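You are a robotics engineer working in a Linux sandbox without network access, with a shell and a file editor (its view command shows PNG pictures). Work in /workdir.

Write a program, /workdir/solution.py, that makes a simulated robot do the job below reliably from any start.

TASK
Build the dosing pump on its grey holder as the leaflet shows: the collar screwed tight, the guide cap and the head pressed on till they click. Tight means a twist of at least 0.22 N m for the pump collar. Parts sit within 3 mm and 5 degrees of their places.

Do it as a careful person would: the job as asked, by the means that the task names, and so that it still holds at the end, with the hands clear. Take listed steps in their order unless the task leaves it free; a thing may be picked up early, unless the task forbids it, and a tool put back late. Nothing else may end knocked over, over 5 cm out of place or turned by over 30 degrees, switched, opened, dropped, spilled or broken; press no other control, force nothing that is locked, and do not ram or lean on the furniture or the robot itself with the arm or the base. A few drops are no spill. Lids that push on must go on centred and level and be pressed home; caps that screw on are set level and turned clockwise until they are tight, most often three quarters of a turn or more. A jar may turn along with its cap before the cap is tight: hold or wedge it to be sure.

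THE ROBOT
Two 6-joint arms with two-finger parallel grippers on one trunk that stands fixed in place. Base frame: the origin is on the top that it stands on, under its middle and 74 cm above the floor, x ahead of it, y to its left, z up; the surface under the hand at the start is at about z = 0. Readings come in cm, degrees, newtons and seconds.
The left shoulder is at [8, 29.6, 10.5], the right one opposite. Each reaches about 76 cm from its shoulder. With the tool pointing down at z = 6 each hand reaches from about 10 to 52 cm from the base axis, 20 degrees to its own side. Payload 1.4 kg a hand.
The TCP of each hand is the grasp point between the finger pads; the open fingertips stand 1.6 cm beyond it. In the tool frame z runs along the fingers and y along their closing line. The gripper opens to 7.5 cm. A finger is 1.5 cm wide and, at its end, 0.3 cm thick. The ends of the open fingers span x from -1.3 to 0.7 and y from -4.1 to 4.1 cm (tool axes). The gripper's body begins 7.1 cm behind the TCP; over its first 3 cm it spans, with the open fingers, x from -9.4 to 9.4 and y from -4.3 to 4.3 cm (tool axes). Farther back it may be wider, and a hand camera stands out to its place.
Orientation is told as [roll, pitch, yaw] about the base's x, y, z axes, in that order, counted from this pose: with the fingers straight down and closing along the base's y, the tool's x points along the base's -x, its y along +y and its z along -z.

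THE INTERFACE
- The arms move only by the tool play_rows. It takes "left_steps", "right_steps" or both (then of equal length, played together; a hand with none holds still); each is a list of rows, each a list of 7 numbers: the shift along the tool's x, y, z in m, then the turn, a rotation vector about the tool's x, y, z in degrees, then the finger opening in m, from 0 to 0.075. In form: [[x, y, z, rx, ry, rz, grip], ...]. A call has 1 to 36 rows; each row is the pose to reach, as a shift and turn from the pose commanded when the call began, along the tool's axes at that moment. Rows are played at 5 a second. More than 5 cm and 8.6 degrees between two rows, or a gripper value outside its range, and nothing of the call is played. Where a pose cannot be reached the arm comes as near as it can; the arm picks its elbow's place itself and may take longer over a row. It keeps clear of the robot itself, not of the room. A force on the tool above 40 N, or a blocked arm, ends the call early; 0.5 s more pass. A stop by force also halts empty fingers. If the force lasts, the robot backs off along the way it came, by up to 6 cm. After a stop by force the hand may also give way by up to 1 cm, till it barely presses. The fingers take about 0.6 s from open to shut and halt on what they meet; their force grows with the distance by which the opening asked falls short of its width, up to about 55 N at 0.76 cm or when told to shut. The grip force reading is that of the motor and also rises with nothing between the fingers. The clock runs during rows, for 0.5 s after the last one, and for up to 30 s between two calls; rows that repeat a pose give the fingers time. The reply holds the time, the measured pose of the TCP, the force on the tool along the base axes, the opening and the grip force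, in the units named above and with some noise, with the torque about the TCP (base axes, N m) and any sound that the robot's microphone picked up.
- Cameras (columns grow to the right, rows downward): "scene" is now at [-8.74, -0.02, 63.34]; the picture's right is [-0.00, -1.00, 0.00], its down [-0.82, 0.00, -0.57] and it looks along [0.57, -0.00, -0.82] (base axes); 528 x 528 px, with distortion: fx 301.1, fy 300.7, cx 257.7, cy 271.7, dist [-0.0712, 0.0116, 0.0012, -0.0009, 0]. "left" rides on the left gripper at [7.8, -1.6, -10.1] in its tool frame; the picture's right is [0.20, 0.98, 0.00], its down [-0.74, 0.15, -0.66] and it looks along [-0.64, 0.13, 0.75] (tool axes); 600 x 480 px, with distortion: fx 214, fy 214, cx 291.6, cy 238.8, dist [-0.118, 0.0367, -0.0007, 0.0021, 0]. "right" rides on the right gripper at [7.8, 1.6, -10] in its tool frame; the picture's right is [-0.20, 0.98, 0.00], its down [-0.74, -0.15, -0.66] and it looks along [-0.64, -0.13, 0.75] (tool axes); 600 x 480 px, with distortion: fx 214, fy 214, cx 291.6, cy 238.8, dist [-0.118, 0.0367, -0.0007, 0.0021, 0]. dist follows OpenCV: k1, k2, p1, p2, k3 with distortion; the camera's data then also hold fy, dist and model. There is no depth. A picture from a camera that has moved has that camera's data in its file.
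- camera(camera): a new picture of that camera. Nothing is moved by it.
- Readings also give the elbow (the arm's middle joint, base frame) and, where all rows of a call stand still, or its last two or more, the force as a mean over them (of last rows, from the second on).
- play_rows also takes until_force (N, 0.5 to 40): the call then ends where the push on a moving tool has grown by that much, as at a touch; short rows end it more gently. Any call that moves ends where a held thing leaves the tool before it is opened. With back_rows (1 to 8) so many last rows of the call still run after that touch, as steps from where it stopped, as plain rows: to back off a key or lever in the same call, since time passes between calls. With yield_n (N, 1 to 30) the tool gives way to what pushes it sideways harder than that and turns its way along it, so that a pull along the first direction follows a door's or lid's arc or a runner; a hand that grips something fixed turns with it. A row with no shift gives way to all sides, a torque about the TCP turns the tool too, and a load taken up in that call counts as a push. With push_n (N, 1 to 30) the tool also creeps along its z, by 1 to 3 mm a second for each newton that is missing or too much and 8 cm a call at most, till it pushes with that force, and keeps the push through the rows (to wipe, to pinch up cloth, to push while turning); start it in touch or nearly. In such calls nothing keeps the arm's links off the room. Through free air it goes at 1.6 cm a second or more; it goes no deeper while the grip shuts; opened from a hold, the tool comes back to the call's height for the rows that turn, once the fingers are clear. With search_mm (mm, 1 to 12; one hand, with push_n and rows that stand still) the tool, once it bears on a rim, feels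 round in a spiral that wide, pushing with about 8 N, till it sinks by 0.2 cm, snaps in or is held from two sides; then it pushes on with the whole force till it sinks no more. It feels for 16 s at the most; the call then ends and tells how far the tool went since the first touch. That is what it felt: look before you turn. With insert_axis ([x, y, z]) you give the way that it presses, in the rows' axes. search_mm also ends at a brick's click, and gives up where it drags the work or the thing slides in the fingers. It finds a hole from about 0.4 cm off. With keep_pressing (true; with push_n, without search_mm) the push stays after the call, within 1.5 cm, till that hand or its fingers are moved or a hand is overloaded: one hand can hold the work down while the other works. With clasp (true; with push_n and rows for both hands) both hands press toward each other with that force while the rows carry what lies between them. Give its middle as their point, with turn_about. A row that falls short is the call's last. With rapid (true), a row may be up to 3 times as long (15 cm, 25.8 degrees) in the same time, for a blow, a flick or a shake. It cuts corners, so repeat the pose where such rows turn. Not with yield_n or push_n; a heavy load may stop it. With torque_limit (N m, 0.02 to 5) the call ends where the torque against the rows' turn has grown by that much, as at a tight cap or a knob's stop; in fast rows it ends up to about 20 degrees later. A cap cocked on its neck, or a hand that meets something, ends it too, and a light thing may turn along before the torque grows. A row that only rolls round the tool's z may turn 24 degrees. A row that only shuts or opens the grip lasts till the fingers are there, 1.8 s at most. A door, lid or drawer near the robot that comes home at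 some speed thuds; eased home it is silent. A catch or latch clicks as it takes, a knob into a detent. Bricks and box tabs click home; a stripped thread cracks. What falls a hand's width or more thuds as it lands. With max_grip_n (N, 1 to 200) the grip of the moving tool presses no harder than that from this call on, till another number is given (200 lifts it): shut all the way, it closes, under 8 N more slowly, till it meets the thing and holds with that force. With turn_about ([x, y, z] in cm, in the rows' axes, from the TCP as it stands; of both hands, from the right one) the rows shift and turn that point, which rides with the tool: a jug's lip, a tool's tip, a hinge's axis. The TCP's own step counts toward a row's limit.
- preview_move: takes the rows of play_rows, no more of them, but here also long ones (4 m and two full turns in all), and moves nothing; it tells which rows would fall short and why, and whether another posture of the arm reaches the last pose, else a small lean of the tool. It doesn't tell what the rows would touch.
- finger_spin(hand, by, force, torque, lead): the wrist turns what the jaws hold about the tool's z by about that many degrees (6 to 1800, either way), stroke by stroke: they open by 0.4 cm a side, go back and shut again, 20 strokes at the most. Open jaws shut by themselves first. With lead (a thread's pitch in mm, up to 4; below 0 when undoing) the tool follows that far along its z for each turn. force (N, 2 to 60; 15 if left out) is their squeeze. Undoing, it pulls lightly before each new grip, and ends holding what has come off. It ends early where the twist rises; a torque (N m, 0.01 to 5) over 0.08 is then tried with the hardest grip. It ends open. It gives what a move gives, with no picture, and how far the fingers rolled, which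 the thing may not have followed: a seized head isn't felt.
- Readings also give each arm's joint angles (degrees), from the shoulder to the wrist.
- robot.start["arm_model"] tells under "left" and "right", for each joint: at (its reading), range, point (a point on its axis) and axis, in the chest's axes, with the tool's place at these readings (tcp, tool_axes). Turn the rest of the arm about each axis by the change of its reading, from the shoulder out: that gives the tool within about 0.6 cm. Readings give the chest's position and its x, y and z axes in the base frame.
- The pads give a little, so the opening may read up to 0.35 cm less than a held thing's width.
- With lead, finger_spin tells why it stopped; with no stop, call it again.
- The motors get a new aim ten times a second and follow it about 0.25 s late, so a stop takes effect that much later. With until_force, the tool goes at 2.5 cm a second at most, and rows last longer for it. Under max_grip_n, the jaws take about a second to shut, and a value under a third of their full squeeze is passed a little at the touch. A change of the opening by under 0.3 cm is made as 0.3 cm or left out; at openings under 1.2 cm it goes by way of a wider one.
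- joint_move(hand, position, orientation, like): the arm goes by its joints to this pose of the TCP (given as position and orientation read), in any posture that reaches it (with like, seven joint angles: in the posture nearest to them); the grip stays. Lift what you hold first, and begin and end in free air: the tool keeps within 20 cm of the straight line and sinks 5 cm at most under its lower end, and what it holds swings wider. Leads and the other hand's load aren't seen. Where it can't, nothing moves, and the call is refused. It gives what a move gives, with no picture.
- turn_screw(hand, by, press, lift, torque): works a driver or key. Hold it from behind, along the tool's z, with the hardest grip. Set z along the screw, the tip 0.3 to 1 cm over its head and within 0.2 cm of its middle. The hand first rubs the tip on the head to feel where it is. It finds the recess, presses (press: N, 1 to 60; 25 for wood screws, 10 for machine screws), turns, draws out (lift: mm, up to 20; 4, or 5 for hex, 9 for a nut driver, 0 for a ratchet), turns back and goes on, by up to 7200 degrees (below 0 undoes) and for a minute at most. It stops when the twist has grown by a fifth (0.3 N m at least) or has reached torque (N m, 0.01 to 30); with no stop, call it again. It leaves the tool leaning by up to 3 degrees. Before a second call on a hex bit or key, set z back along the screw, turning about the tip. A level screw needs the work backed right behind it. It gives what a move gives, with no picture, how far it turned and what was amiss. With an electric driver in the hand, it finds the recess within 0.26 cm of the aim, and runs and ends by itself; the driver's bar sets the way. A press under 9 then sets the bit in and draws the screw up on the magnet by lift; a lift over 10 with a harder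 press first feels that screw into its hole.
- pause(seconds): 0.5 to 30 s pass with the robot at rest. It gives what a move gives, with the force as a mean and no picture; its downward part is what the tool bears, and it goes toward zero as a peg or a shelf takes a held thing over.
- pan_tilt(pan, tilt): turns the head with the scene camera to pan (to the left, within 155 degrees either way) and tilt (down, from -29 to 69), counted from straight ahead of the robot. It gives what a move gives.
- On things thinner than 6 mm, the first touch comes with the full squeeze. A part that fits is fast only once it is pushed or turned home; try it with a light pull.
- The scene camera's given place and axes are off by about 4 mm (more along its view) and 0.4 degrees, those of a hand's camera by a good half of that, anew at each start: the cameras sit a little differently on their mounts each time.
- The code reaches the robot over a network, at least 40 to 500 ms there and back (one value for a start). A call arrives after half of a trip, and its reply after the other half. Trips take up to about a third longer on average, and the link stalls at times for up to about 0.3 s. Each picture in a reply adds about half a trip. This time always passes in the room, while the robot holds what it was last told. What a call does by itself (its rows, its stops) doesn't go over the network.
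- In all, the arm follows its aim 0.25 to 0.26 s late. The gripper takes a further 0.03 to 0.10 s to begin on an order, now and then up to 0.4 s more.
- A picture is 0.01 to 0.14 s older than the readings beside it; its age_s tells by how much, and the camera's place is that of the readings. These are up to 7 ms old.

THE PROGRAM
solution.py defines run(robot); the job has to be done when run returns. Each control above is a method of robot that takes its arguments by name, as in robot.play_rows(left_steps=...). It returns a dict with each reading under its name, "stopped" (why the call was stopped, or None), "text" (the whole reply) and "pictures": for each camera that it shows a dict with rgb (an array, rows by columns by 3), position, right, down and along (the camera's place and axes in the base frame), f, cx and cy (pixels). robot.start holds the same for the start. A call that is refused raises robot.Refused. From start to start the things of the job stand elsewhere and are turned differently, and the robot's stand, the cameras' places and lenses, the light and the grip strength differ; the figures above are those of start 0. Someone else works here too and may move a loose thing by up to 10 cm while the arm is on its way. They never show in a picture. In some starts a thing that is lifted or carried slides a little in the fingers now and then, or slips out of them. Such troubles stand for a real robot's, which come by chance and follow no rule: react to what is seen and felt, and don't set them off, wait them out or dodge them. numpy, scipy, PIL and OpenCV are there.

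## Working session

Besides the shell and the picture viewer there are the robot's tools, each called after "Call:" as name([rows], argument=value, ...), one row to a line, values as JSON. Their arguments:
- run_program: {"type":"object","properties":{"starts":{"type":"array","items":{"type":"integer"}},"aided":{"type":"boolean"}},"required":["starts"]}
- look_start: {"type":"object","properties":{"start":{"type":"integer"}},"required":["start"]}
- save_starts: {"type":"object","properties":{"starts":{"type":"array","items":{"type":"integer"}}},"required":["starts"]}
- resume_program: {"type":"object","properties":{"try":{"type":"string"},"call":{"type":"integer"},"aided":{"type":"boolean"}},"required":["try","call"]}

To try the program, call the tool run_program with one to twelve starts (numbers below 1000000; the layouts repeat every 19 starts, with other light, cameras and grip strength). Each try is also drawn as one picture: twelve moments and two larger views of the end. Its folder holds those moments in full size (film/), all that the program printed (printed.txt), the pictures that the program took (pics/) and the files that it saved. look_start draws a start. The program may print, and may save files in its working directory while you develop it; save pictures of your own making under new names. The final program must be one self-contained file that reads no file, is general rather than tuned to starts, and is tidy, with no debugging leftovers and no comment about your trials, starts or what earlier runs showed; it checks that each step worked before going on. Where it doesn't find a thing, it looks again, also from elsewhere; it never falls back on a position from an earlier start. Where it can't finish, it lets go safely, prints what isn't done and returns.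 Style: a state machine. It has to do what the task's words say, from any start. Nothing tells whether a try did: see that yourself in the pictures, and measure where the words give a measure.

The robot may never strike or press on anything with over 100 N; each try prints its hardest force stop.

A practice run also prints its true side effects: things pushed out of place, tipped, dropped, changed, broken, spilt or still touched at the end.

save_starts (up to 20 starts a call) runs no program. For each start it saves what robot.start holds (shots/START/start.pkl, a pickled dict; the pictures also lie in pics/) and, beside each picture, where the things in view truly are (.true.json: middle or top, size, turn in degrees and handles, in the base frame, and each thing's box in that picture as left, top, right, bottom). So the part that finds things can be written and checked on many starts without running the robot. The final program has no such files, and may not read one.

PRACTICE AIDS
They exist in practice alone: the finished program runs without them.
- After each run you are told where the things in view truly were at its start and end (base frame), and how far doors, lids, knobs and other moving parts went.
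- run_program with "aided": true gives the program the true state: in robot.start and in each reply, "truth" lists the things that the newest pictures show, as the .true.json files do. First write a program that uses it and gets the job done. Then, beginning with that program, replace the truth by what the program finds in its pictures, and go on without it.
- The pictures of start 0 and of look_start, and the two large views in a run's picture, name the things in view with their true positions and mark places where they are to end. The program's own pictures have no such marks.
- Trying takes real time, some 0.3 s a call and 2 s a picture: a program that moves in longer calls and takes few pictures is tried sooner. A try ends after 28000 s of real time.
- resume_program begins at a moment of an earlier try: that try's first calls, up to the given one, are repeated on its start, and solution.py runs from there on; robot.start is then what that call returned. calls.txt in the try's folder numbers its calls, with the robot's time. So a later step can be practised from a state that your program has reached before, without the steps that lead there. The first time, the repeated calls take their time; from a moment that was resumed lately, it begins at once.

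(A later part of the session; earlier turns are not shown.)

View /workdir/view/a.png

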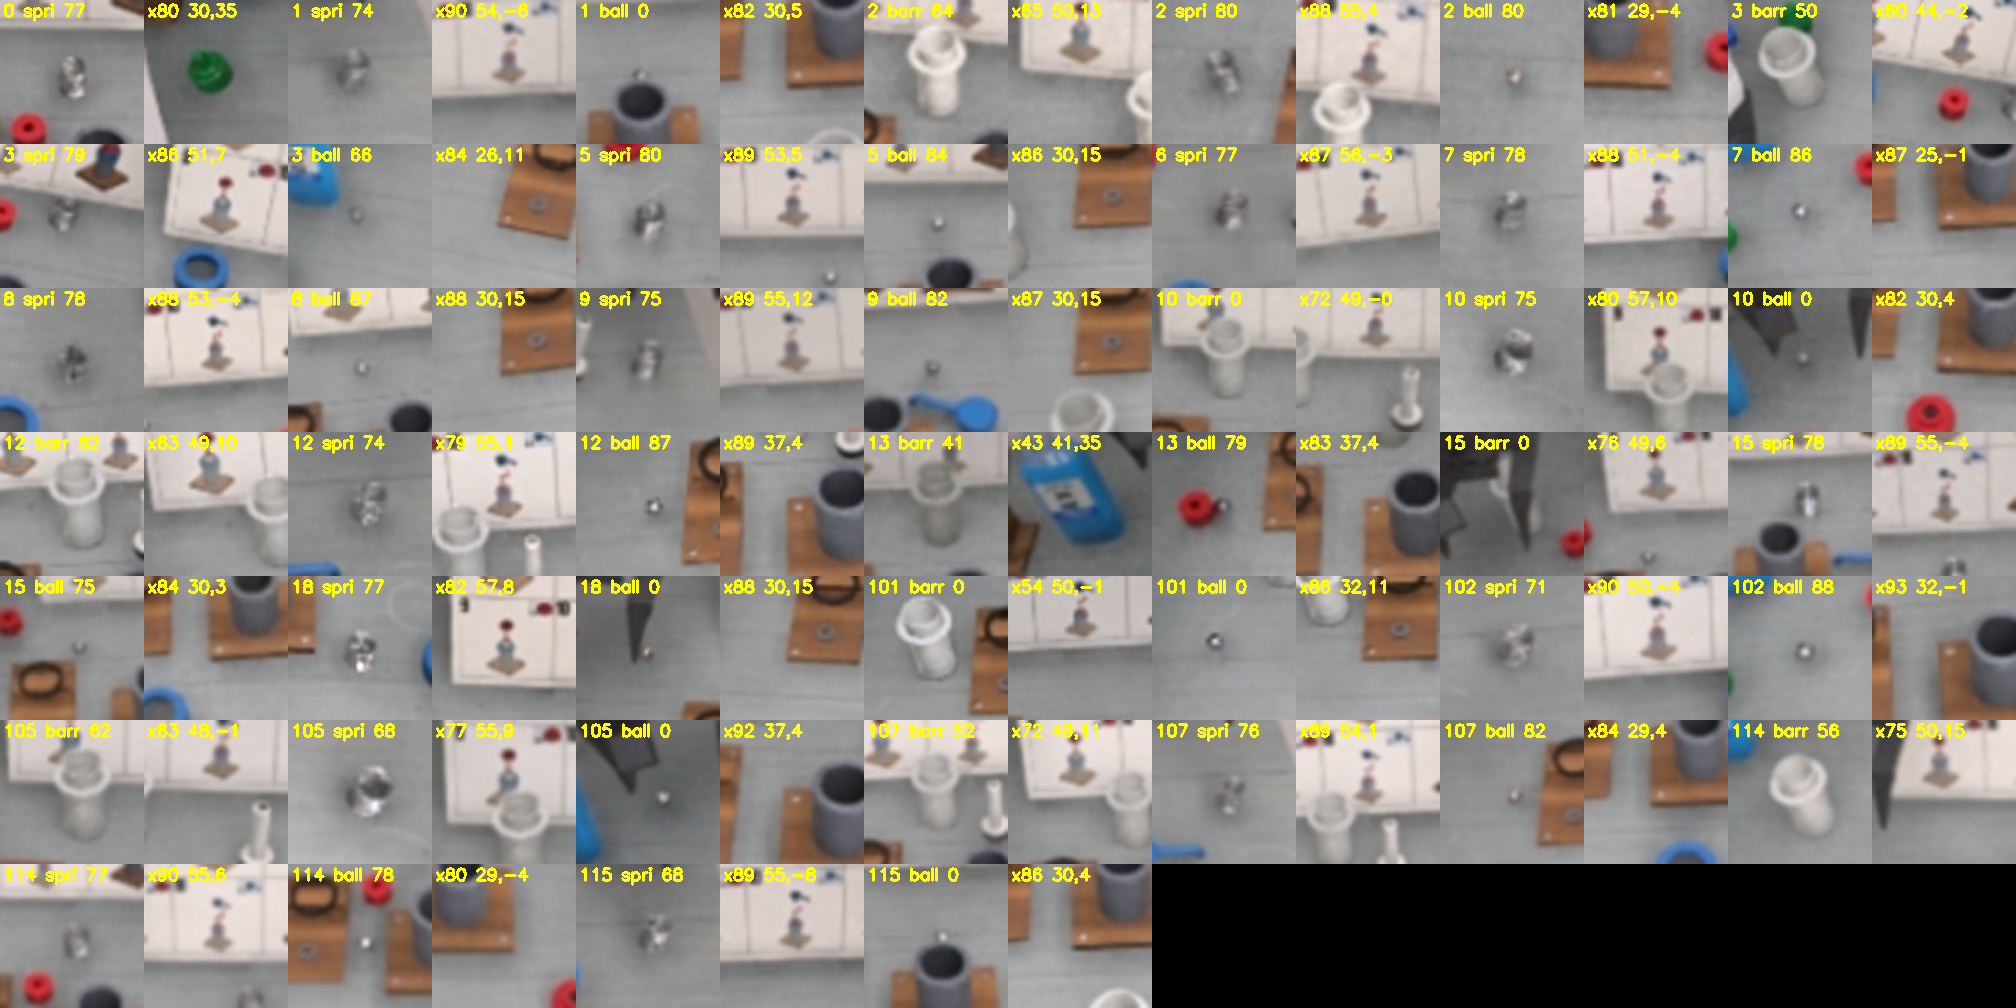

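```bash
cd /workdir && ls -la . src dev && wc -l src/*.py && cat src/a_geom.py src/b_parts.py
```

```text
.:
total 44
drwxr-xr-x  9 agent agent 4096 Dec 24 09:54 .
drwxr-xr-x 22 root  root  4096 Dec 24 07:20 ..
drwxr-xr-x  3 agent agent 4096 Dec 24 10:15 dev
drwxr-xr-x  2 agent agent 4096 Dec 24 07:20 pics
drwxr-xr-x 21 agent agent 4096 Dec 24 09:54 runs
drwxr-xr-x 40 agent agent 4096 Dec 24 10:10 shots
-rw-r--r--  1 agent agent  519 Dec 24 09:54 solution.py
drwxr-xr-x  2 agent agent 4096 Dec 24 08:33 src
drwxr-xr-x  3 agent agent 4096 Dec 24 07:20 start0
drwxr-xr-x  2 agent agent 4096 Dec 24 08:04 view

dev:
total 132
drwxr-xr-x 3 agent agent 4096 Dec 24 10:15 .
drwxr-xr-x 9 agent agent 4096 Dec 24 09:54 ..
drwxr-xr-x 2 agent agent 4096 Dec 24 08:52 __pycache__
-rw-r--r-- 1 agent agent 1680 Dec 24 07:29 arm.py
-rw-r--r-- 1 agent agent 3847 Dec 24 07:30 base.py
-rw-r--r-- 1 agent agent 6546 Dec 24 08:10 fit5.pkl
-rw-r--r-- 1 agent agent 6448 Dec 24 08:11 fit5b.pkl
-rw-r--r-- 1 agent agent  443 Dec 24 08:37 fs.py
-rw-r--r-- 1 agent agent 5481 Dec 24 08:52 harness.py
-rw-r--r-- 1 agent agent 1253 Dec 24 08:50 lag.py
-rw-r--r-- 1 agent agent 1190 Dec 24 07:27 lay.py
-rw-r--r-- 1 agent agent 4858 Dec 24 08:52 lib.py
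-rw-r--r-- 1 agent agent 4689 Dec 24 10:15 old_d_find.txt
-rw-r--r-- 1 agent agent  694 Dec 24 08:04 sheet.py
-rw-r--r-- 1 agent agent  132 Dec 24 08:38 sub.py
-rw-r--r-- 1 agent agent 1539 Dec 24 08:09 t1.py
-rw-r--r-- 1 agent agent  706 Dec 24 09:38 t10.py
-rw-r--r-- 1 agent agent  390 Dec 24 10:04 t11.py
-rw-r--r-- 1 agent agent  301 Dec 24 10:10 t12.py
-rw-r--r-- 1 agent agent 1922 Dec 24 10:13 t13.py
-rw-r--r-- 1 agent agent 2269 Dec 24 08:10 t2.py
-rw-r--r-- 1 agent agent 1600 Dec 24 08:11 t3.py
-rw-r--r-- 1 agent agent 1348 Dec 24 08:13 t4.py
-rw-r--r-- 1 agent agent  229 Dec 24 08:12 t5.py
-rw-r--r-- 1 agent agent  808 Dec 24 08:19 t6.py
-rw-r--r-- 1 agent agent 2658 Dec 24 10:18 t7.py
-rw-r--r-- 1 agent agent  490 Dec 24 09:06 t8.py
-rw-r--r-- 1 agent agent  633 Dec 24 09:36 t9.py

src:
total 92
drwxr-xr-x 2 agent agent  4096 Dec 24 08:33 .
drwxr-xr-x 9 agent agent  4096 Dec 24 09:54 ..
-rw-r--r-- 1 agent agent  8217 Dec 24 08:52 a_geom.py
-rw-r--r-- 1 agent agent  2421 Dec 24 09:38 b_parts.py
-rw-r--r-- 1 agent agent 14808 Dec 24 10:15 c_sight.py
-rw-r--r-- 1 agent agent 11293 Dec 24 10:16 d_find.py
-rw-r--r-- 1 agent agent 10766 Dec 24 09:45 e_arms.py
-rw-r--r-- 1 agent agent  6684 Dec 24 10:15 f_bench.py
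-rw-r--r-- 1 agent agent  3075 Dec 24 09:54 g_plan.py
-rw-r--r-- 1 agent agent 13417 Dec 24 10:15 h_job.py
  216 src/a_geom.py
   47 src/b_parts.py
  302 src/c_sight.py
  204 src/d_find.py
  235 src/e_arms.py
  156 src/f_bench.py
   71 src/g_plan.py
  294 src/h_job.py
 1525 total
"""Build the dosing pump on its holder with two soft arms, guided by the cameras.

Lengths are in cm and angles in degrees unless a name says otherwise.
"""
import heapq
import itertools
from typing import NamedTuple

import cv2
import numpy as np
from scipy import ndimage
from scipy.optimize import least_squares
from scipy.spatial import ConvexHull, cKDTree
from scipy.spatial.transform import Rotation

# ---------------------------------------------------------------- geometry

UP = np.array([0.0, 0.0, 1.0])
TOOL_DOWN = np.diag([-1.0, 1.0, -1.0])


def turn(vector):
    """Rotation matrix of a rotation vector in radians."""
    return cv2.Rodrigues(np.asarray(vector, float))[0]


def turn_vector(matrix):
    return Rotation.from_matrix(matrix).as_rotvec()


def about_z(degrees):
    return turn(UP * np.radians(degrees))


def unit(v):
    return v / np.maximum(np.linalg.norm(v, axis=-1, keepdims=True), 1e-12)


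def wrap(degrees):
    return (degrees + 180.0) % 360.0 - 180.0


def bearing(v):
    return np.degrees(np.arctan2(v[1], v[0]))


def squared_up(matrix):
    u, _, vt = np.linalg.svd(matrix)
    return u @ vt


def tool_axes(roll, pitch, yaw):
    return Rotation.from_euler("xyz", [roll, pitch, yaw], degrees=True).as_matrix() @ TOOL_DOWN


def leaning(heading, lean):
    """Tool axes with a level closing line and the fingers raised by lean towards heading."""
    return tool_axes(0.0, -lean, heading)


class Pose:
    def __init__(self, p=(0, 0, 0), R=None):
        self.p = np.array(p, float)
        self.R = np.eye(3) if R is None else np.array(R, float)

    def __mul__(self, other):
        return Pose(self.R @ other.p + self.p, self.R @ other.R)

    def inverse(self):
        return Pose(-self.R.T @ self.p, self.R.T)

    def to_world(self, points):
        return np.asarray(points, float) @ self.R.T + self.p

    def to_local(self, points):
        return (np.asarray(points, float) - self.p) @ self.R

    def shifted(self, shift):
        return Pose(self.p + shift, self.R)

    def stepped(self, step):
        """Shifted by step[:3] and turned about its own origin by step[3:] (world axes, radians)."""
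        return Pose(self.p + step[:3], turn(step[3:]) @ self.R)

    def step_to(self, other):
        return np.r_[other.p - self.p, turn_vector(other.R @ self.R.T)]

    @property
    def tilt(self):
        return np.degrees(np.arccos(np.clip(self.R[2, 2], -1, 1)))

    @property
    def yaw(self):
        return bearing(self.R[:, 0])


# ---------------------------------------------------------------- solids

class Lathe:
    """A solid of revolution, given by its outline as (radius, height) pairs."""

    def __init__(self, paint, outline, frame=None):
        self.paint, self.frame = paint, frame or Pose()
        self.a = np.array(outline, float)
        self.b = np.roll(self.a, -1, axis=0)
        rise = self.b[:, 1] - self.a[:, 1]
        self.flat = np.abs(rise) < 1e-9
        self.slope = (self.b[:, 0] - self.a[:, 0]) / np.where(self.flat, 1.0, rise)
        self.base = self.a[:, 0] - self.slope * self.a[:, 1]
        self.real = self.a[:, 0] + self.b[:, 0] > 0

    def cast(self, eye, rays):
        """Distance along each ray to the solid, and the face that it meets."""
        dz = rays[:, 2:3]
        flat_sq = (rays[:, :2] ** 2).sum(1, keepdims=True)
        flat_dot = (rays[:, :2] @ eye[:2])[:, None]
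        eye_sq = eye[:2] @ eye[:2]
        lo, hi = np.minimum(self.a, self.b), np.maximum(self.a, self.b)
        with np.errstate(all="ignore"):
            t = (self.a[:, 1] - eye[2]) / dz
            r = np.sqrt(eye_sq + 2 * t * flat_dot + t * t * flat_sq)
            best = np.where(self.flat & (r >= lo[:, 0]) & (r <= hi[:, 0]) & (t > 0), t, np.inf)
            r_eye = self.base + self.slope * eye[2]
            qa = flat_sq - (self.slope * dz) ** 2
            qb = flat_dot - r_eye * self.slope * dz
            root = np.sqrt(qb * qb - qa * (eye_sq - r_eye ** 2))
            for t in ((-qb - root) / qa, (-qb + root) / qa):
                z = eye[2] + t * dz
                met = self.real & ~self.flat & (z >= lo[:, 1]) & (z <= hi[:, 1]) & (t > 0)
                best = np.where(met, np.minimum(t, best), best)
        return best.min(1), best.argmin(1)

    def edges(self, eye, spacing):
        """Points and tangents of its circles and of its contour as seen from eye."""
        points, tangents = [], []
        for r, z in self.a[self.a[:, 0] > 0]:
            angle = np.linspace(0, 2 * np.pi, max(12, int(2 * np.pi * r / spacing)), endpoint=False)
            c, s = np.cos(angle), np.sin(angle)
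            points.append(np.c_[r * c, r * s, 0 * c + z])
            tangents.append(np.c_[-s, c, 0 * c])
        for i in np.flatnonzero(self.real & ~self.flat):
            cosine = (self.base[i] + self.slope[i] * eye[2]) / max(np.hypot(*eye[:2]), 1e-6)
            count = int(np.linalg.norm(self.b[i] - self.a[i]) / spacing + 0.5)
            if abs(cosine) >= 1 or count == 0:
                continue
            r, z = (self.a[i] + np.outer((np.arange(count) + 0.5) / count, self.b[i] - self.a[i])).T
            for angle in np.arctan2(eye[1], eye[0]) + np.arccos(cosine) * np.array([-1, 1]):
                c, s = np.cos(angle), np.sin(angle)
                points.append(np.c_[r * c, r * s, z])
                tangents.append(np.tile(unit(np.array([self.slope[i] * c, self.slope[i] * s, 1])), (count, 1)))
        return np.vstack(points), np.vstack(tangents)


class Hull:
    """The convex solid around some corners."""

    def __init__(self, paint, corners):
        self.paint, self.frame = paint, Pose()
        self.corners = np.array(corners, float)
        hull = ConvexHull(self.corners)
        self.planes = np.unique(np.round(hull.equations, 9), axis=0)
        self.sides = [(np.intersect1d(hull.simplices[i], hull.simplices[j]), hull.equations[[i, j]])
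                      for i, around in enumerate(hull.neighbors) for j in around if i < j]

    def cast(self, eye, rays):
        facing = rays @ self.planes[:, :3].T
        with np.errstate(all="ignore"):
            t = -(self.planes[:, :3] @ eye + self.planes[:, 3]) / facing
        enter, leave = np.where(facing < 0, t, -np.inf), np.where(facing > 0, t, np.inf).min(1)
        first = enter.max(1)
        return np.where((first < leave) & (first > 0), first, np.inf), enter.argmax(1)

    def edges(self, eye, spacing):
        points, tangents = [np.zeros((0, 3))], [np.zeros((0, 3))]
        for ends, planes in self.sides:
            if np.prod(planes @ np.r_[eye, 1.0]) < 0:
                a, b = self.corners[ends]
                count = int(np.linalg.norm(b - a) / spacing + 0.7)
                points.append(a + np.outer((np.arange(count) + 0.5) / max(count, 1), b - a))
                tangents.append(np.tile(unit(b - a), (count, 1)))
        return np.vstack(points), np.vstack(tangents)


class Ball:
    def __init__(self, paint, radius):
        self.paint, self.radius, self.frame = paint, radius, Pose(UP * radius)

    def cast(self, eye, rays):
        along = -rays @ eye
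        gap = self.radius ** 2 - (eye @ eye - along ** 2)
        t = along - np.sqrt(np.maximum(gap, 0))
        return np.where((gap > 0) & (t > 0), t, np.inf), np.zeros(len(rays), int)

    def edges(self, eye, spacing):
        e = unit(eye)
        u = unit(np.cross(e, [0.3, 0.5, 0.8]))
        v = np.cross(e, u)
        share = self.radius / np.linalg.norm(eye)
        angle = np.linspace(0, 2 * np.pi, 28, endpoint=False)[:, None]
        ring = u * np.cos(angle) + v * np.sin(angle)
        return self.radius * (e * share + ring * np.sqrt(1 - share ** 2)), np.cross(e, ring)


def rod(paint, start, end, radius):
    start, end = np.array(start, float), np.array(end, float)
    length = np.linalg.norm(end - start)
    axes = Rotation.align_vectors([end - start], [UP])[0].as_matrix()
    return Lathe(paint, [(0, 0), (radius, 0), (radius, length), (0, length)], Pose(start, axes))


def ring(paint, inner, outer, low, high):
    return Lathe(paint, [(inner, low), (outer, low), (outer, high), (inner, high)])


def block(paint, low, high):
    return Hull(paint, list(itertools.product(*zip(low, high))))


# ---------------------------------------------------------------- the parts

RIM = 7.9
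STEM = 7.58

SHAPES = {
    "holder": [
        block("wood", (-4.5, -5.0, 0.0), (4.5, 5.0, 1.06)),
        Lathe("grey", [(1.9, 1.1), (2.48, 1.1), (2.48, RIM - 0.08), (2.4, RIM), (2.0, RIM), (1.9, RIM - 0.12)]),
    ] + [rod("steel", (x, y, 1.1), (x, y, 1.16), 0.36) for x in (-3.5, 3.5) for y in (-4.0, 4.0)],
    "tray": [block("wood", (-6.2, -3.5, 0.0), (6.2, 3.5, 0.62))],
    "bar": [block("wood", (1.55, -3.0, 0.62), (3.55, 3.0, 1.66))],
    "gasket": [Lathe("black", [(1.86, 0), (2.45, 0), (2.45, 0.38), (1.94, 0.38), (1.86, 0.3)])],
    "barrel": [Lathe("white", [(0, 0), (1.65, 0), (1.8, 0.2), (1.8, 6.52), (2.45, 6.52), (2.45, 6.85), (1.76, 6.85),
                               (1.76, 8.36), (1.63, 8.36), (1.58, 8.2), (1.58, 1.0), (0, 1.0)])],
    "ball": [Ball("steel", 0.78)],
    "cage": [Lathe("red", [(0.46, 0), (1.4, 0), (1.48, 1.8), (0.46, 1.8)])],
    "spring": [Lathe("steel", [(0, 0), (1.25, 0), (1.25, 2.95), (0, 2.95)])],
    "piston": [
        Lathe("black", [(0, 0.22), (1.5, 0.22), (1.5, 1.0), (0, 1.0)]),
        rod("white", (0, 0, 1.0), (0, 0, 1.28), 1.45),
        rod("pale", (0, 0, 1.28), (0, 0, STEM), 0.65),
        rod("black", (0, 0, STEM), (0, 0, STEM + 0.005), 0.43),
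    ],
    "collar": [Lathe("blue", [(2.6, 0), (2.84, 0), (2.84, 1.95), (2.72, 2.1), (1.87, 2.1), (1.87, 2.0), (2.6, 2.0)])],
    "cap": [Lathe("red", [(1.8, 0), (2.1, 0), (2.1, 1.06), (2.0, 1.17), (1.09, 1.17), (1.09, 1.98), (0.74, 1.98),
                          (0.74, 1.0), (1.8, 1.0)])],
    "head": [
        Lathe("blue", [(0, 0), (1.34, 0), (1.34, 1.78), (1.98, 1.78), (1.98, 2.57), (1.72, 2.9), (0, 2.9)]),
        rod("blue", (1.8, 0, 2.2), (6.1, 0, 2.2), 0.42),
        rod("blue", (6.05, 0, 2.25), (6.6, 0, 1.25), 0.38),
    ],
}

# Cuts across a finger, in the tool frame: z, x of its far edge, x of its near edge, thickness.
FINGER = [(1.68, -0.25, 0.45, 0.16), (1.28, -0.6, 0.67, 0.26), (-1.12, -2.37, 0.68, 0.68), (-4.52, -5.1, 0.69, 2.1),
          (-6.22, -5.1, 0.68, 2.3)]


def finger_solids(opening):
    solids = []
    for side, cuts in itertools.product((-1, 1), (FINGER[:3], FINGER[2:])):
        solids.append(Hull("hand", [(x, side * (opening / 2 + y), z) for z, far, near, thickness in cuts
                                    for x in (far, near) for y in (0, thickness)]))
    return solids
```

```bash
cd /workdir && cat src/c_sight.py
```

```text
# ---------------------------------------------------------------- pictures

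PAINTS = ("wood", "grey", "black", "white", "pale", "steel", "red", "blue", "hand")
NOTHING = -1


def ramp(x, low, high):
    return np.clip((x - low) / (high - low), 0.0, 1.0)


def sample(image, uv):
    uv = np.asarray(uv, np.float32)
    flat = uv.reshape(-1, 2)
    width = 1024
    padded = np.resize(flat, (-(-len(flat) // width) * width, 2)).reshape(-1, width, 2)
    got = cv2.remap(image, padded, None, cv2.INTER_LINEAR, borderMode=cv2.BORDER_REPLICATE)
    return got.reshape((-1,) + image.shape[2:])[:len(flat)].reshape(uv.shape[:-1] + image.shape[2:])


def paint_match(paint, colour):
    """How well colours (1, 1, 1 is the table's) fit a paint, from 0 to 1."""
    r, g, b = colour[..., 0], colour[..., 1], colour[..., 2]
    light = (r + g + b) / 3
    warm, rosy = (r - b) / (light + 0.05), (r - g) / (light + 0.05)
    if paint == "red":
        return ramp(rosy, 0.6, 1.1) * ramp((g - b) / (light + 0.05), 0.3, 0.15)
    if paint == "blue":
        return ramp(-warm, 0.35, 0.7)
    if paint == "wood":
        return ramp(warm, 0.25, 0.55) * ramp((g - b) / (light + 0.05), 0.06, 0.16)
    plain = ramp(np.abs(warm), 0.5, 0.25)
    if paint == "black":
        return ramp(light, 0.6, 0.35) * ramp(np.abs(r - b), 0.25, 0.12)
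    if paint in ("grey", "hand"):
        return plain * ramp(light, 1.35, 1.1)
    if paint == "white":
        return plain * ramp(light, 0.5, 0.8)
    return np.ones_like(light)


class View:
    """One picture with its lens, its colours scaled by the table's, and its camera's pose."""

    def __init__(self, picture, table_points):
        self.f = np.array([picture["f"], picture.get("fy", picture["f"])])
        self.centre = np.array([picture["cx"], picture["cy"]])
        self.dist = np.array(picture.get("dist", np.zeros(5)), float)
        axes = np.column_stack([picture["right"], picture["down"], picture["along"]])
        self.stated = self.pose = Pose(picture["position"], squared_up(axes))
        rgb = cv2.GaussianBlur(np.asarray(picture["rgb"], np.float32), (0, 0), 0.6)
        self.size = np.array(rgb.shape[1::-1])
        self.hidden = np.zeros(rgb.shape[:2], np.float32)
        self.colour = rgb / self._table_colour(rgb, table_points)

    def _table_colour(self, rgb, table_points):
        uv = self.project(table_points)
        seen = sample(rgb, uv[self.shows(uv)]) if self.shows(uv).sum() > 30 else rgb[::8, ::8].reshape(-1, 3)
        light = seen.mean(1)
        plain = seen[(np.ptp(seen, axis=1) < 0.25 * light) & (light > 0.6 * np.percentile(light, 75))]
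        return np.median(plain if len(plain) else seen, axis=0).astype(np.float32)

    def project(self, points):
        c = self.pose.to_local(points)
        x, y = np.moveaxis(c[..., :2] / np.maximum(c[..., 2:], 1e-3), -1, 0)
        r2 = np.minimum(x * x + y * y, 9.0)
        k1, k2, p1, p2, k3 = self.dist
        gain = 1 + r2 * (k1 + r2 * (k2 + r2 * k3))
        u = x * gain + 2 * p1 * x * y + p2 * (r2 + 2 * x * x)
        v = y * gain + p1 * (r2 + 2 * y * y) + 2 * p2 * x * y
        return np.where(c[..., 2:] > 0.5, np.stack([u, v], -1) * self.f + self.centre, -1e4)

    def rays(self, uv):
        lens = np.array([[self.f[0], 0, self.centre[0]], [0, self.f[1], self.centre[1]], [0, 0, 1]])
        xy = cv2.undistortPointsIter(np.asarray(uv, float).reshape(-1, 1, 2), lens, self.dist, None, None,
                                     (cv2.TERM_CRITERIA_COUNT, 20, 0)).reshape(-1, 2)
        return unit(np.c_[xy, np.ones(len(xy))]) @ self.pose.R.T

    def shows(self, uv, margin=3):
        inside = ((uv >= margin) & (uv < self.size - 1 - margin)).all(-1)
        return inside & (sample(self.hidden, uv) < 0.5)


class Body:
    traced = True

    def __init__(self, name, pose, solids=None):
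        self.name, self.pose, self.solids = name, pose, solids or SHAPES[name]

    @property
    def clouds(self):
        return [self.pose.to_world(surface_points([solid])) for solid in self.solids]


class Fingers:
    """The fingers that ride with a hand camera; they only hide things."""

    name, traced = "fingers", False

    def __init__(self, view, mount, opening):
        self.view, self.offset, self.solids = view, mount.inverse(), finger_solids(opening)

    @property
    def pose(self):
        return self.view.pose * self.offset


def cast(bodies, eye, rays):
    """For each ray the distance, body index, paint index and face of what it meets first."""
    far = np.full(len(rays), np.inf)
    who, paint, face = (np.full(len(rays), NOTHING) for _ in range(3))
    for i, body in enumerate(bodies):
        for j, solid in enumerate(body.solids):
            frame = body.pose * solid.frame
            t, side = solid.cast(frame.to_local(eye), rays @ frame.R)
            nearer = t < far
            far[nearer], who[nearer], paint[nearer] = t[nearer], i, PAINTS.index(solid.paint)
            face[nearer] = 100 * j + side[nearer]
    return far, who, paint, face


class Outline:
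    """The visible contour points of bodies in a view, with the paints on their two sides."""

    def __init__(self, view, bodies, spacing=3.0):
        eye = view.pose.p
        points, tangents, owner, solid_of = [], [], [], []
        for i, body in enumerate(bodies):
            for j, solid in enumerate(body.solids if body.traced else ()):
                frame = body.pose * solid.frame
                step = spacing * np.linalg.norm(frame.p - eye) / view.f[0]
                p, t = solid.edges(frame.to_local(eye), step)
                points.append(frame.to_world(p))
                tangents.append(t @ frame.R.T)
                owner.append(np.full(len(p), i))
                solid_of.append(np.full(len(p), j))
        self.points, self.owner, self.solid = np.vstack(points), np.concatenate(owner), np.concatenate(solid_of)
        tangents = np.vstack(tangents)
        self.uv = view.project(self.points)
        along = unit(view.project(self.points + 0.01 * tangents) - self.uv)
        self.normal = np.c_[along[:, 1], -along[:, 0]]
        self.across = unit(np.cross(tangents, self.points - eye))
        flip = ((view.project(self.points + 0.01 * self.across) - self.uv) * self.normal).sum(1) < 0
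        self.across[flip] *= -1
        self.keep(view.shows(self.uv))
        self._sort_sides(view, bodies)

    def keep(self, mask):
        for name, value in vars(self).items():
            setattr(self, name, value[mask])

    def _sort_sides(self, view, bodies):
        """Drop hidden points and mere creases; turn the normals to point away from the owner."""
        eye = view.pose.p
        reach = np.linalg.norm(self.points - eye, axis=1)

        def beside(pixels):
            return cast(bodies, eye, unit(self.points - eye + self.across * (pixels * reach / view.f[0])[:, None]))

        a, b = beside(-0.01), beside(0.01)
        gap_a, gap_b = np.minimum(a[0] - reach, 99), np.minimum(b[0] - reach, 99)
        own_a = (a[1] == self.owner) & (np.abs(gap_a) < 0.35)
        own_b = (b[1] == self.owner) & (np.abs(gap_b) < 0.35)
        swap = own_b & ~(own_a & (a[3] // 100 == self.solid))
        self.normal[swap] *= -1
        self.across[swap] *= -1
        self.inner, self.outer = np.where(swap, b[2], a[2]), np.where(swap, a[2], b[2])
        solid_inside = np.where(swap, b[3], a[3]) // 100
        gap_outside = np.where(swap, gap_a, gap_b)
        contour = (gap_outside > 0.6) | ((self.inner != self.outer) & (gap_outside > -0.35))
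        clear = (beside(-1.5)[2] == self.inner) & (beside(1.5)[2] == self.outer)
        self.keep((own_a | own_b) & (solid_inside == self.solid) & contour & clear & (self.inner != PAINTS.index("pale")))

    def plausibility(self, inside, outside):
        """How well colours on the two sides of candidate edges (points by candidates) fit the paints."""
        score = np.ones(inside.shape[:2], np.float32)
        brighter = inside.mean(-1) - outside.mean(-1)
        for inner, outer in set(zip(self.inner, self.outer)):
            rows = (self.inner == inner) & (self.outer == outer)
            paint, behind = PAINTS[inner], PAINTS[outer] if outer != NOTHING else None
            s = paint_match(paint, inside[rows])
            if behind is not None:
                s = s * paint_match(behind, outside[rows])
            if paint == behind:
                s = s * 0.6 * ramp(brighter[rows], 0.0, 0.05)
            elif paint in ("wood", "red", "blue"):
                s = s * (1 - paint_match(paint, outside[rows]))
            elif paint in ("black", "hand"):
                s = s * ramp(-brighter[rows], 0.0, 0.1)
            elif paint == "grey" and behind is None:
                s = s * 0.6 * ramp(-brighter[rows], 0.0, 0.1)
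            elif paint == "white":
                s = s * (0.25 + 0.75 * ramp(brighter[rows], 0.0, 0.05))
            score[rows] = s
        return score

    def measure(self, view, span):
        """Offset along each normal to the likeliest edge within span pixels, and its weight."""
        offsets = np.arange(-span - 2.5, span + 2.6, 0.5)
        line = self.uv[:, None] + offsets[:, None] * self.normal[:, None]
        side = self.normal[:, None, ::-1] * [1, -1]
        colour = sum(sample(view.colour, line + k * side) for k in (-1, 0, 1)) / 3
        slope = np.linalg.norm(colour[:, 5:-3] - colour[:, 3:-5], axis=-1)
        left, mid, right = slope[:, :-2], slope[:, 1:-1], slope[:, 2:]
        places = offsets[5:-5]
        score = self.plausibility(colour[:, 1:-9], colour[:, 9:-1]) * mid / (mid + 0.08)
        score *= (mid >= left) & (mid > right) & (mid > 0.025)
        score *= sample(view.hidden, line[:, 5:-5]) < 0.5
        best = (score * np.exp(-0.5 * (places / (span + 0.5)) ** 2)).argmax(1)
        rows = np.arange(len(best))
        l, m, r = left[rows, best], mid[rows, best], right[rows, best]
        return places[best] + 0.25 * (l - r) / np.minimum(l - 2 * m + r, -1e-6), score[rows, best]

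    def best_shift(self, view, span):
        """The shift in the picture, up to span pixels, at which the whole outline fits best."""
        best = np.zeros(2)
        for reach, step in ((span, 2.0), (2.0, 1.0)):
            ticks = np.arange(-reach, reach + 0.1, step)
            shifts = best + np.array(list(itertools.product(ticks, ticks)))
            uv = self.uv[:, None] + shifts
            inside = sample(view.colour, uv - 2 * self.normal[:, None])
            outside = sample(view.colour, uv + 2 * self.normal[:, None])
            contrast = np.linalg.norm(inside - outside, axis=-1)
            score = (self.plausibility(inside, outside) * contrast / (contrast + 0.2)).mean(0)
            best = shifts[(score * (1 - 0.1 * (shifts ** 2).sum(1) / span ** 2)).argmax()]
        return best


class Prior:
    """A belief about a pose, alone or relative to another item's, with its spread in given axes.

    The spread of the shift is that of the pivot, a point in the item's own frame.
    """

    def __init__(self, item, pose, shift, twist, axes=None, parent=None, pivot=(0, 0, 0)):
        self.item, self.pose, self.parent, self.pivot = item, pose, parent, Pose(pivot)
        self.axes = np.eye(3) if axes is None else axes
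        self.weights = 1 / np.r_[np.broadcast_to(shift, 3), np.radians(np.broadcast_to(twist, 3))]

    def rows(self, slot):
        base = self.parent.pose if self.parent else Pose()
        weigh = self.weights[:, None] * np.kron(np.eye(2), (base.R @ self.axes).T)
        jacobian, now = np.zeros((6, 6 * len(slot))), self.item.pose * self.pivot
        for item, sign in ((self.item, 1), (self.parent, -1)):
            if item in slot:
                carry = np.eye(6)
                carry[:3, 3:] = np.cross(np.eye(3), now.p - item.pose.p).T
                jacobian[:, slot[item]] = sign * weigh @ carry
        return jacobian, weigh @ now.step_to(base * self.pose * self.pivot)


def fit(views, bodies, priors, spans=(6, 4, 2.5, 2), shifts=None):
    """Move the views and bodies that have priors until the outlines lie on the pictures' edges.

    shifts gives first guesses, as pixels for (view, body). Returns for each (view, body) the
    share of its outline that was found and how many points that outline has.
    """
    items = list(dict.fromkeys(prior.item for prior in priors))
    slot = {item: slice(6 * i, 6 * i + 6) for i, item in enumerate(items)}
    support = {}
    for span in ((0,) if shifts else ()) + tuple(spans):
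        marks = []
        for view in views:
            o = Outline(view, bodies)
            if not len(o.uv):
                continue
            if span:
                offset, weight = o.measure(view, span)
            else:
                guess = np.array([shifts.get((view, bodies[i]), (np.nan, np.nan)) for i in o.owner])
                offset, weight = np.nan_to_num((guess * o.normal).sum(1)), np.isfinite(guess[:, 0]) * 0.2
            local = np.zeros_like(o.points)
            for i, body in enumerate(bodies):
                local[o.owner == i] = body.pose.to_local(o.points[o.owner == i])
            marks.append((view, o, local, o.uv + offset[:, None] * o.normal, weight))
        for _ in range(4):
            blocks = [prior.rows(slot) for prior in priors]
            for view, o, local, goal, weight in marks:
                for i, body in enumerate(bodies):
                    mine = o.owner == i
                    if not mine.any():
                        support[view, body] = (0.0, 0)
                        continue
                    points = body.pose.to_world(local[mine])
                    uv = view.project(points)
                    miss = ((goal[mine] - uv) * o.normal[mine]).sum(1)
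                    moved = view.project(points[:, None] + 1e-3 * np.eye(3)) - uv[:, None]
                    pull = (moved * o.normal[mine, None]).sum(-1) * 1e3
                    jacobian = np.zeros((len(points), 6 * len(items)))
                    for item, sign in ((body, 1), (view, -1)):
                        if item in slot:
                            jacobian[:, slot[item]] = sign * np.c_[pull, np.cross(points - item.pose.p, pull)]
                    scale = 0.3 * span if span else 50.0
                    root = np.sqrt(weight[mine] / (1 + (miss / scale) ** 2)) / 0.8
                    blocks.append((jacobian * root[:, None], miss * root))
                    support[view, body] = (np.mean((np.abs(miss) < 1.0) & (weight[mine] > 0.12)), int(mine.sum()))
            jacobian, miss = np.vstack([b[0] for b in blocks]), np.concatenate([b[1] for b in blocks])
            step = np.linalg.solve(jacobian.T @ jacobian, jacobian.T @ miss)
            for item in items:
                item.pose = item.pose.stepped(step[slot[item]])
    return support
```

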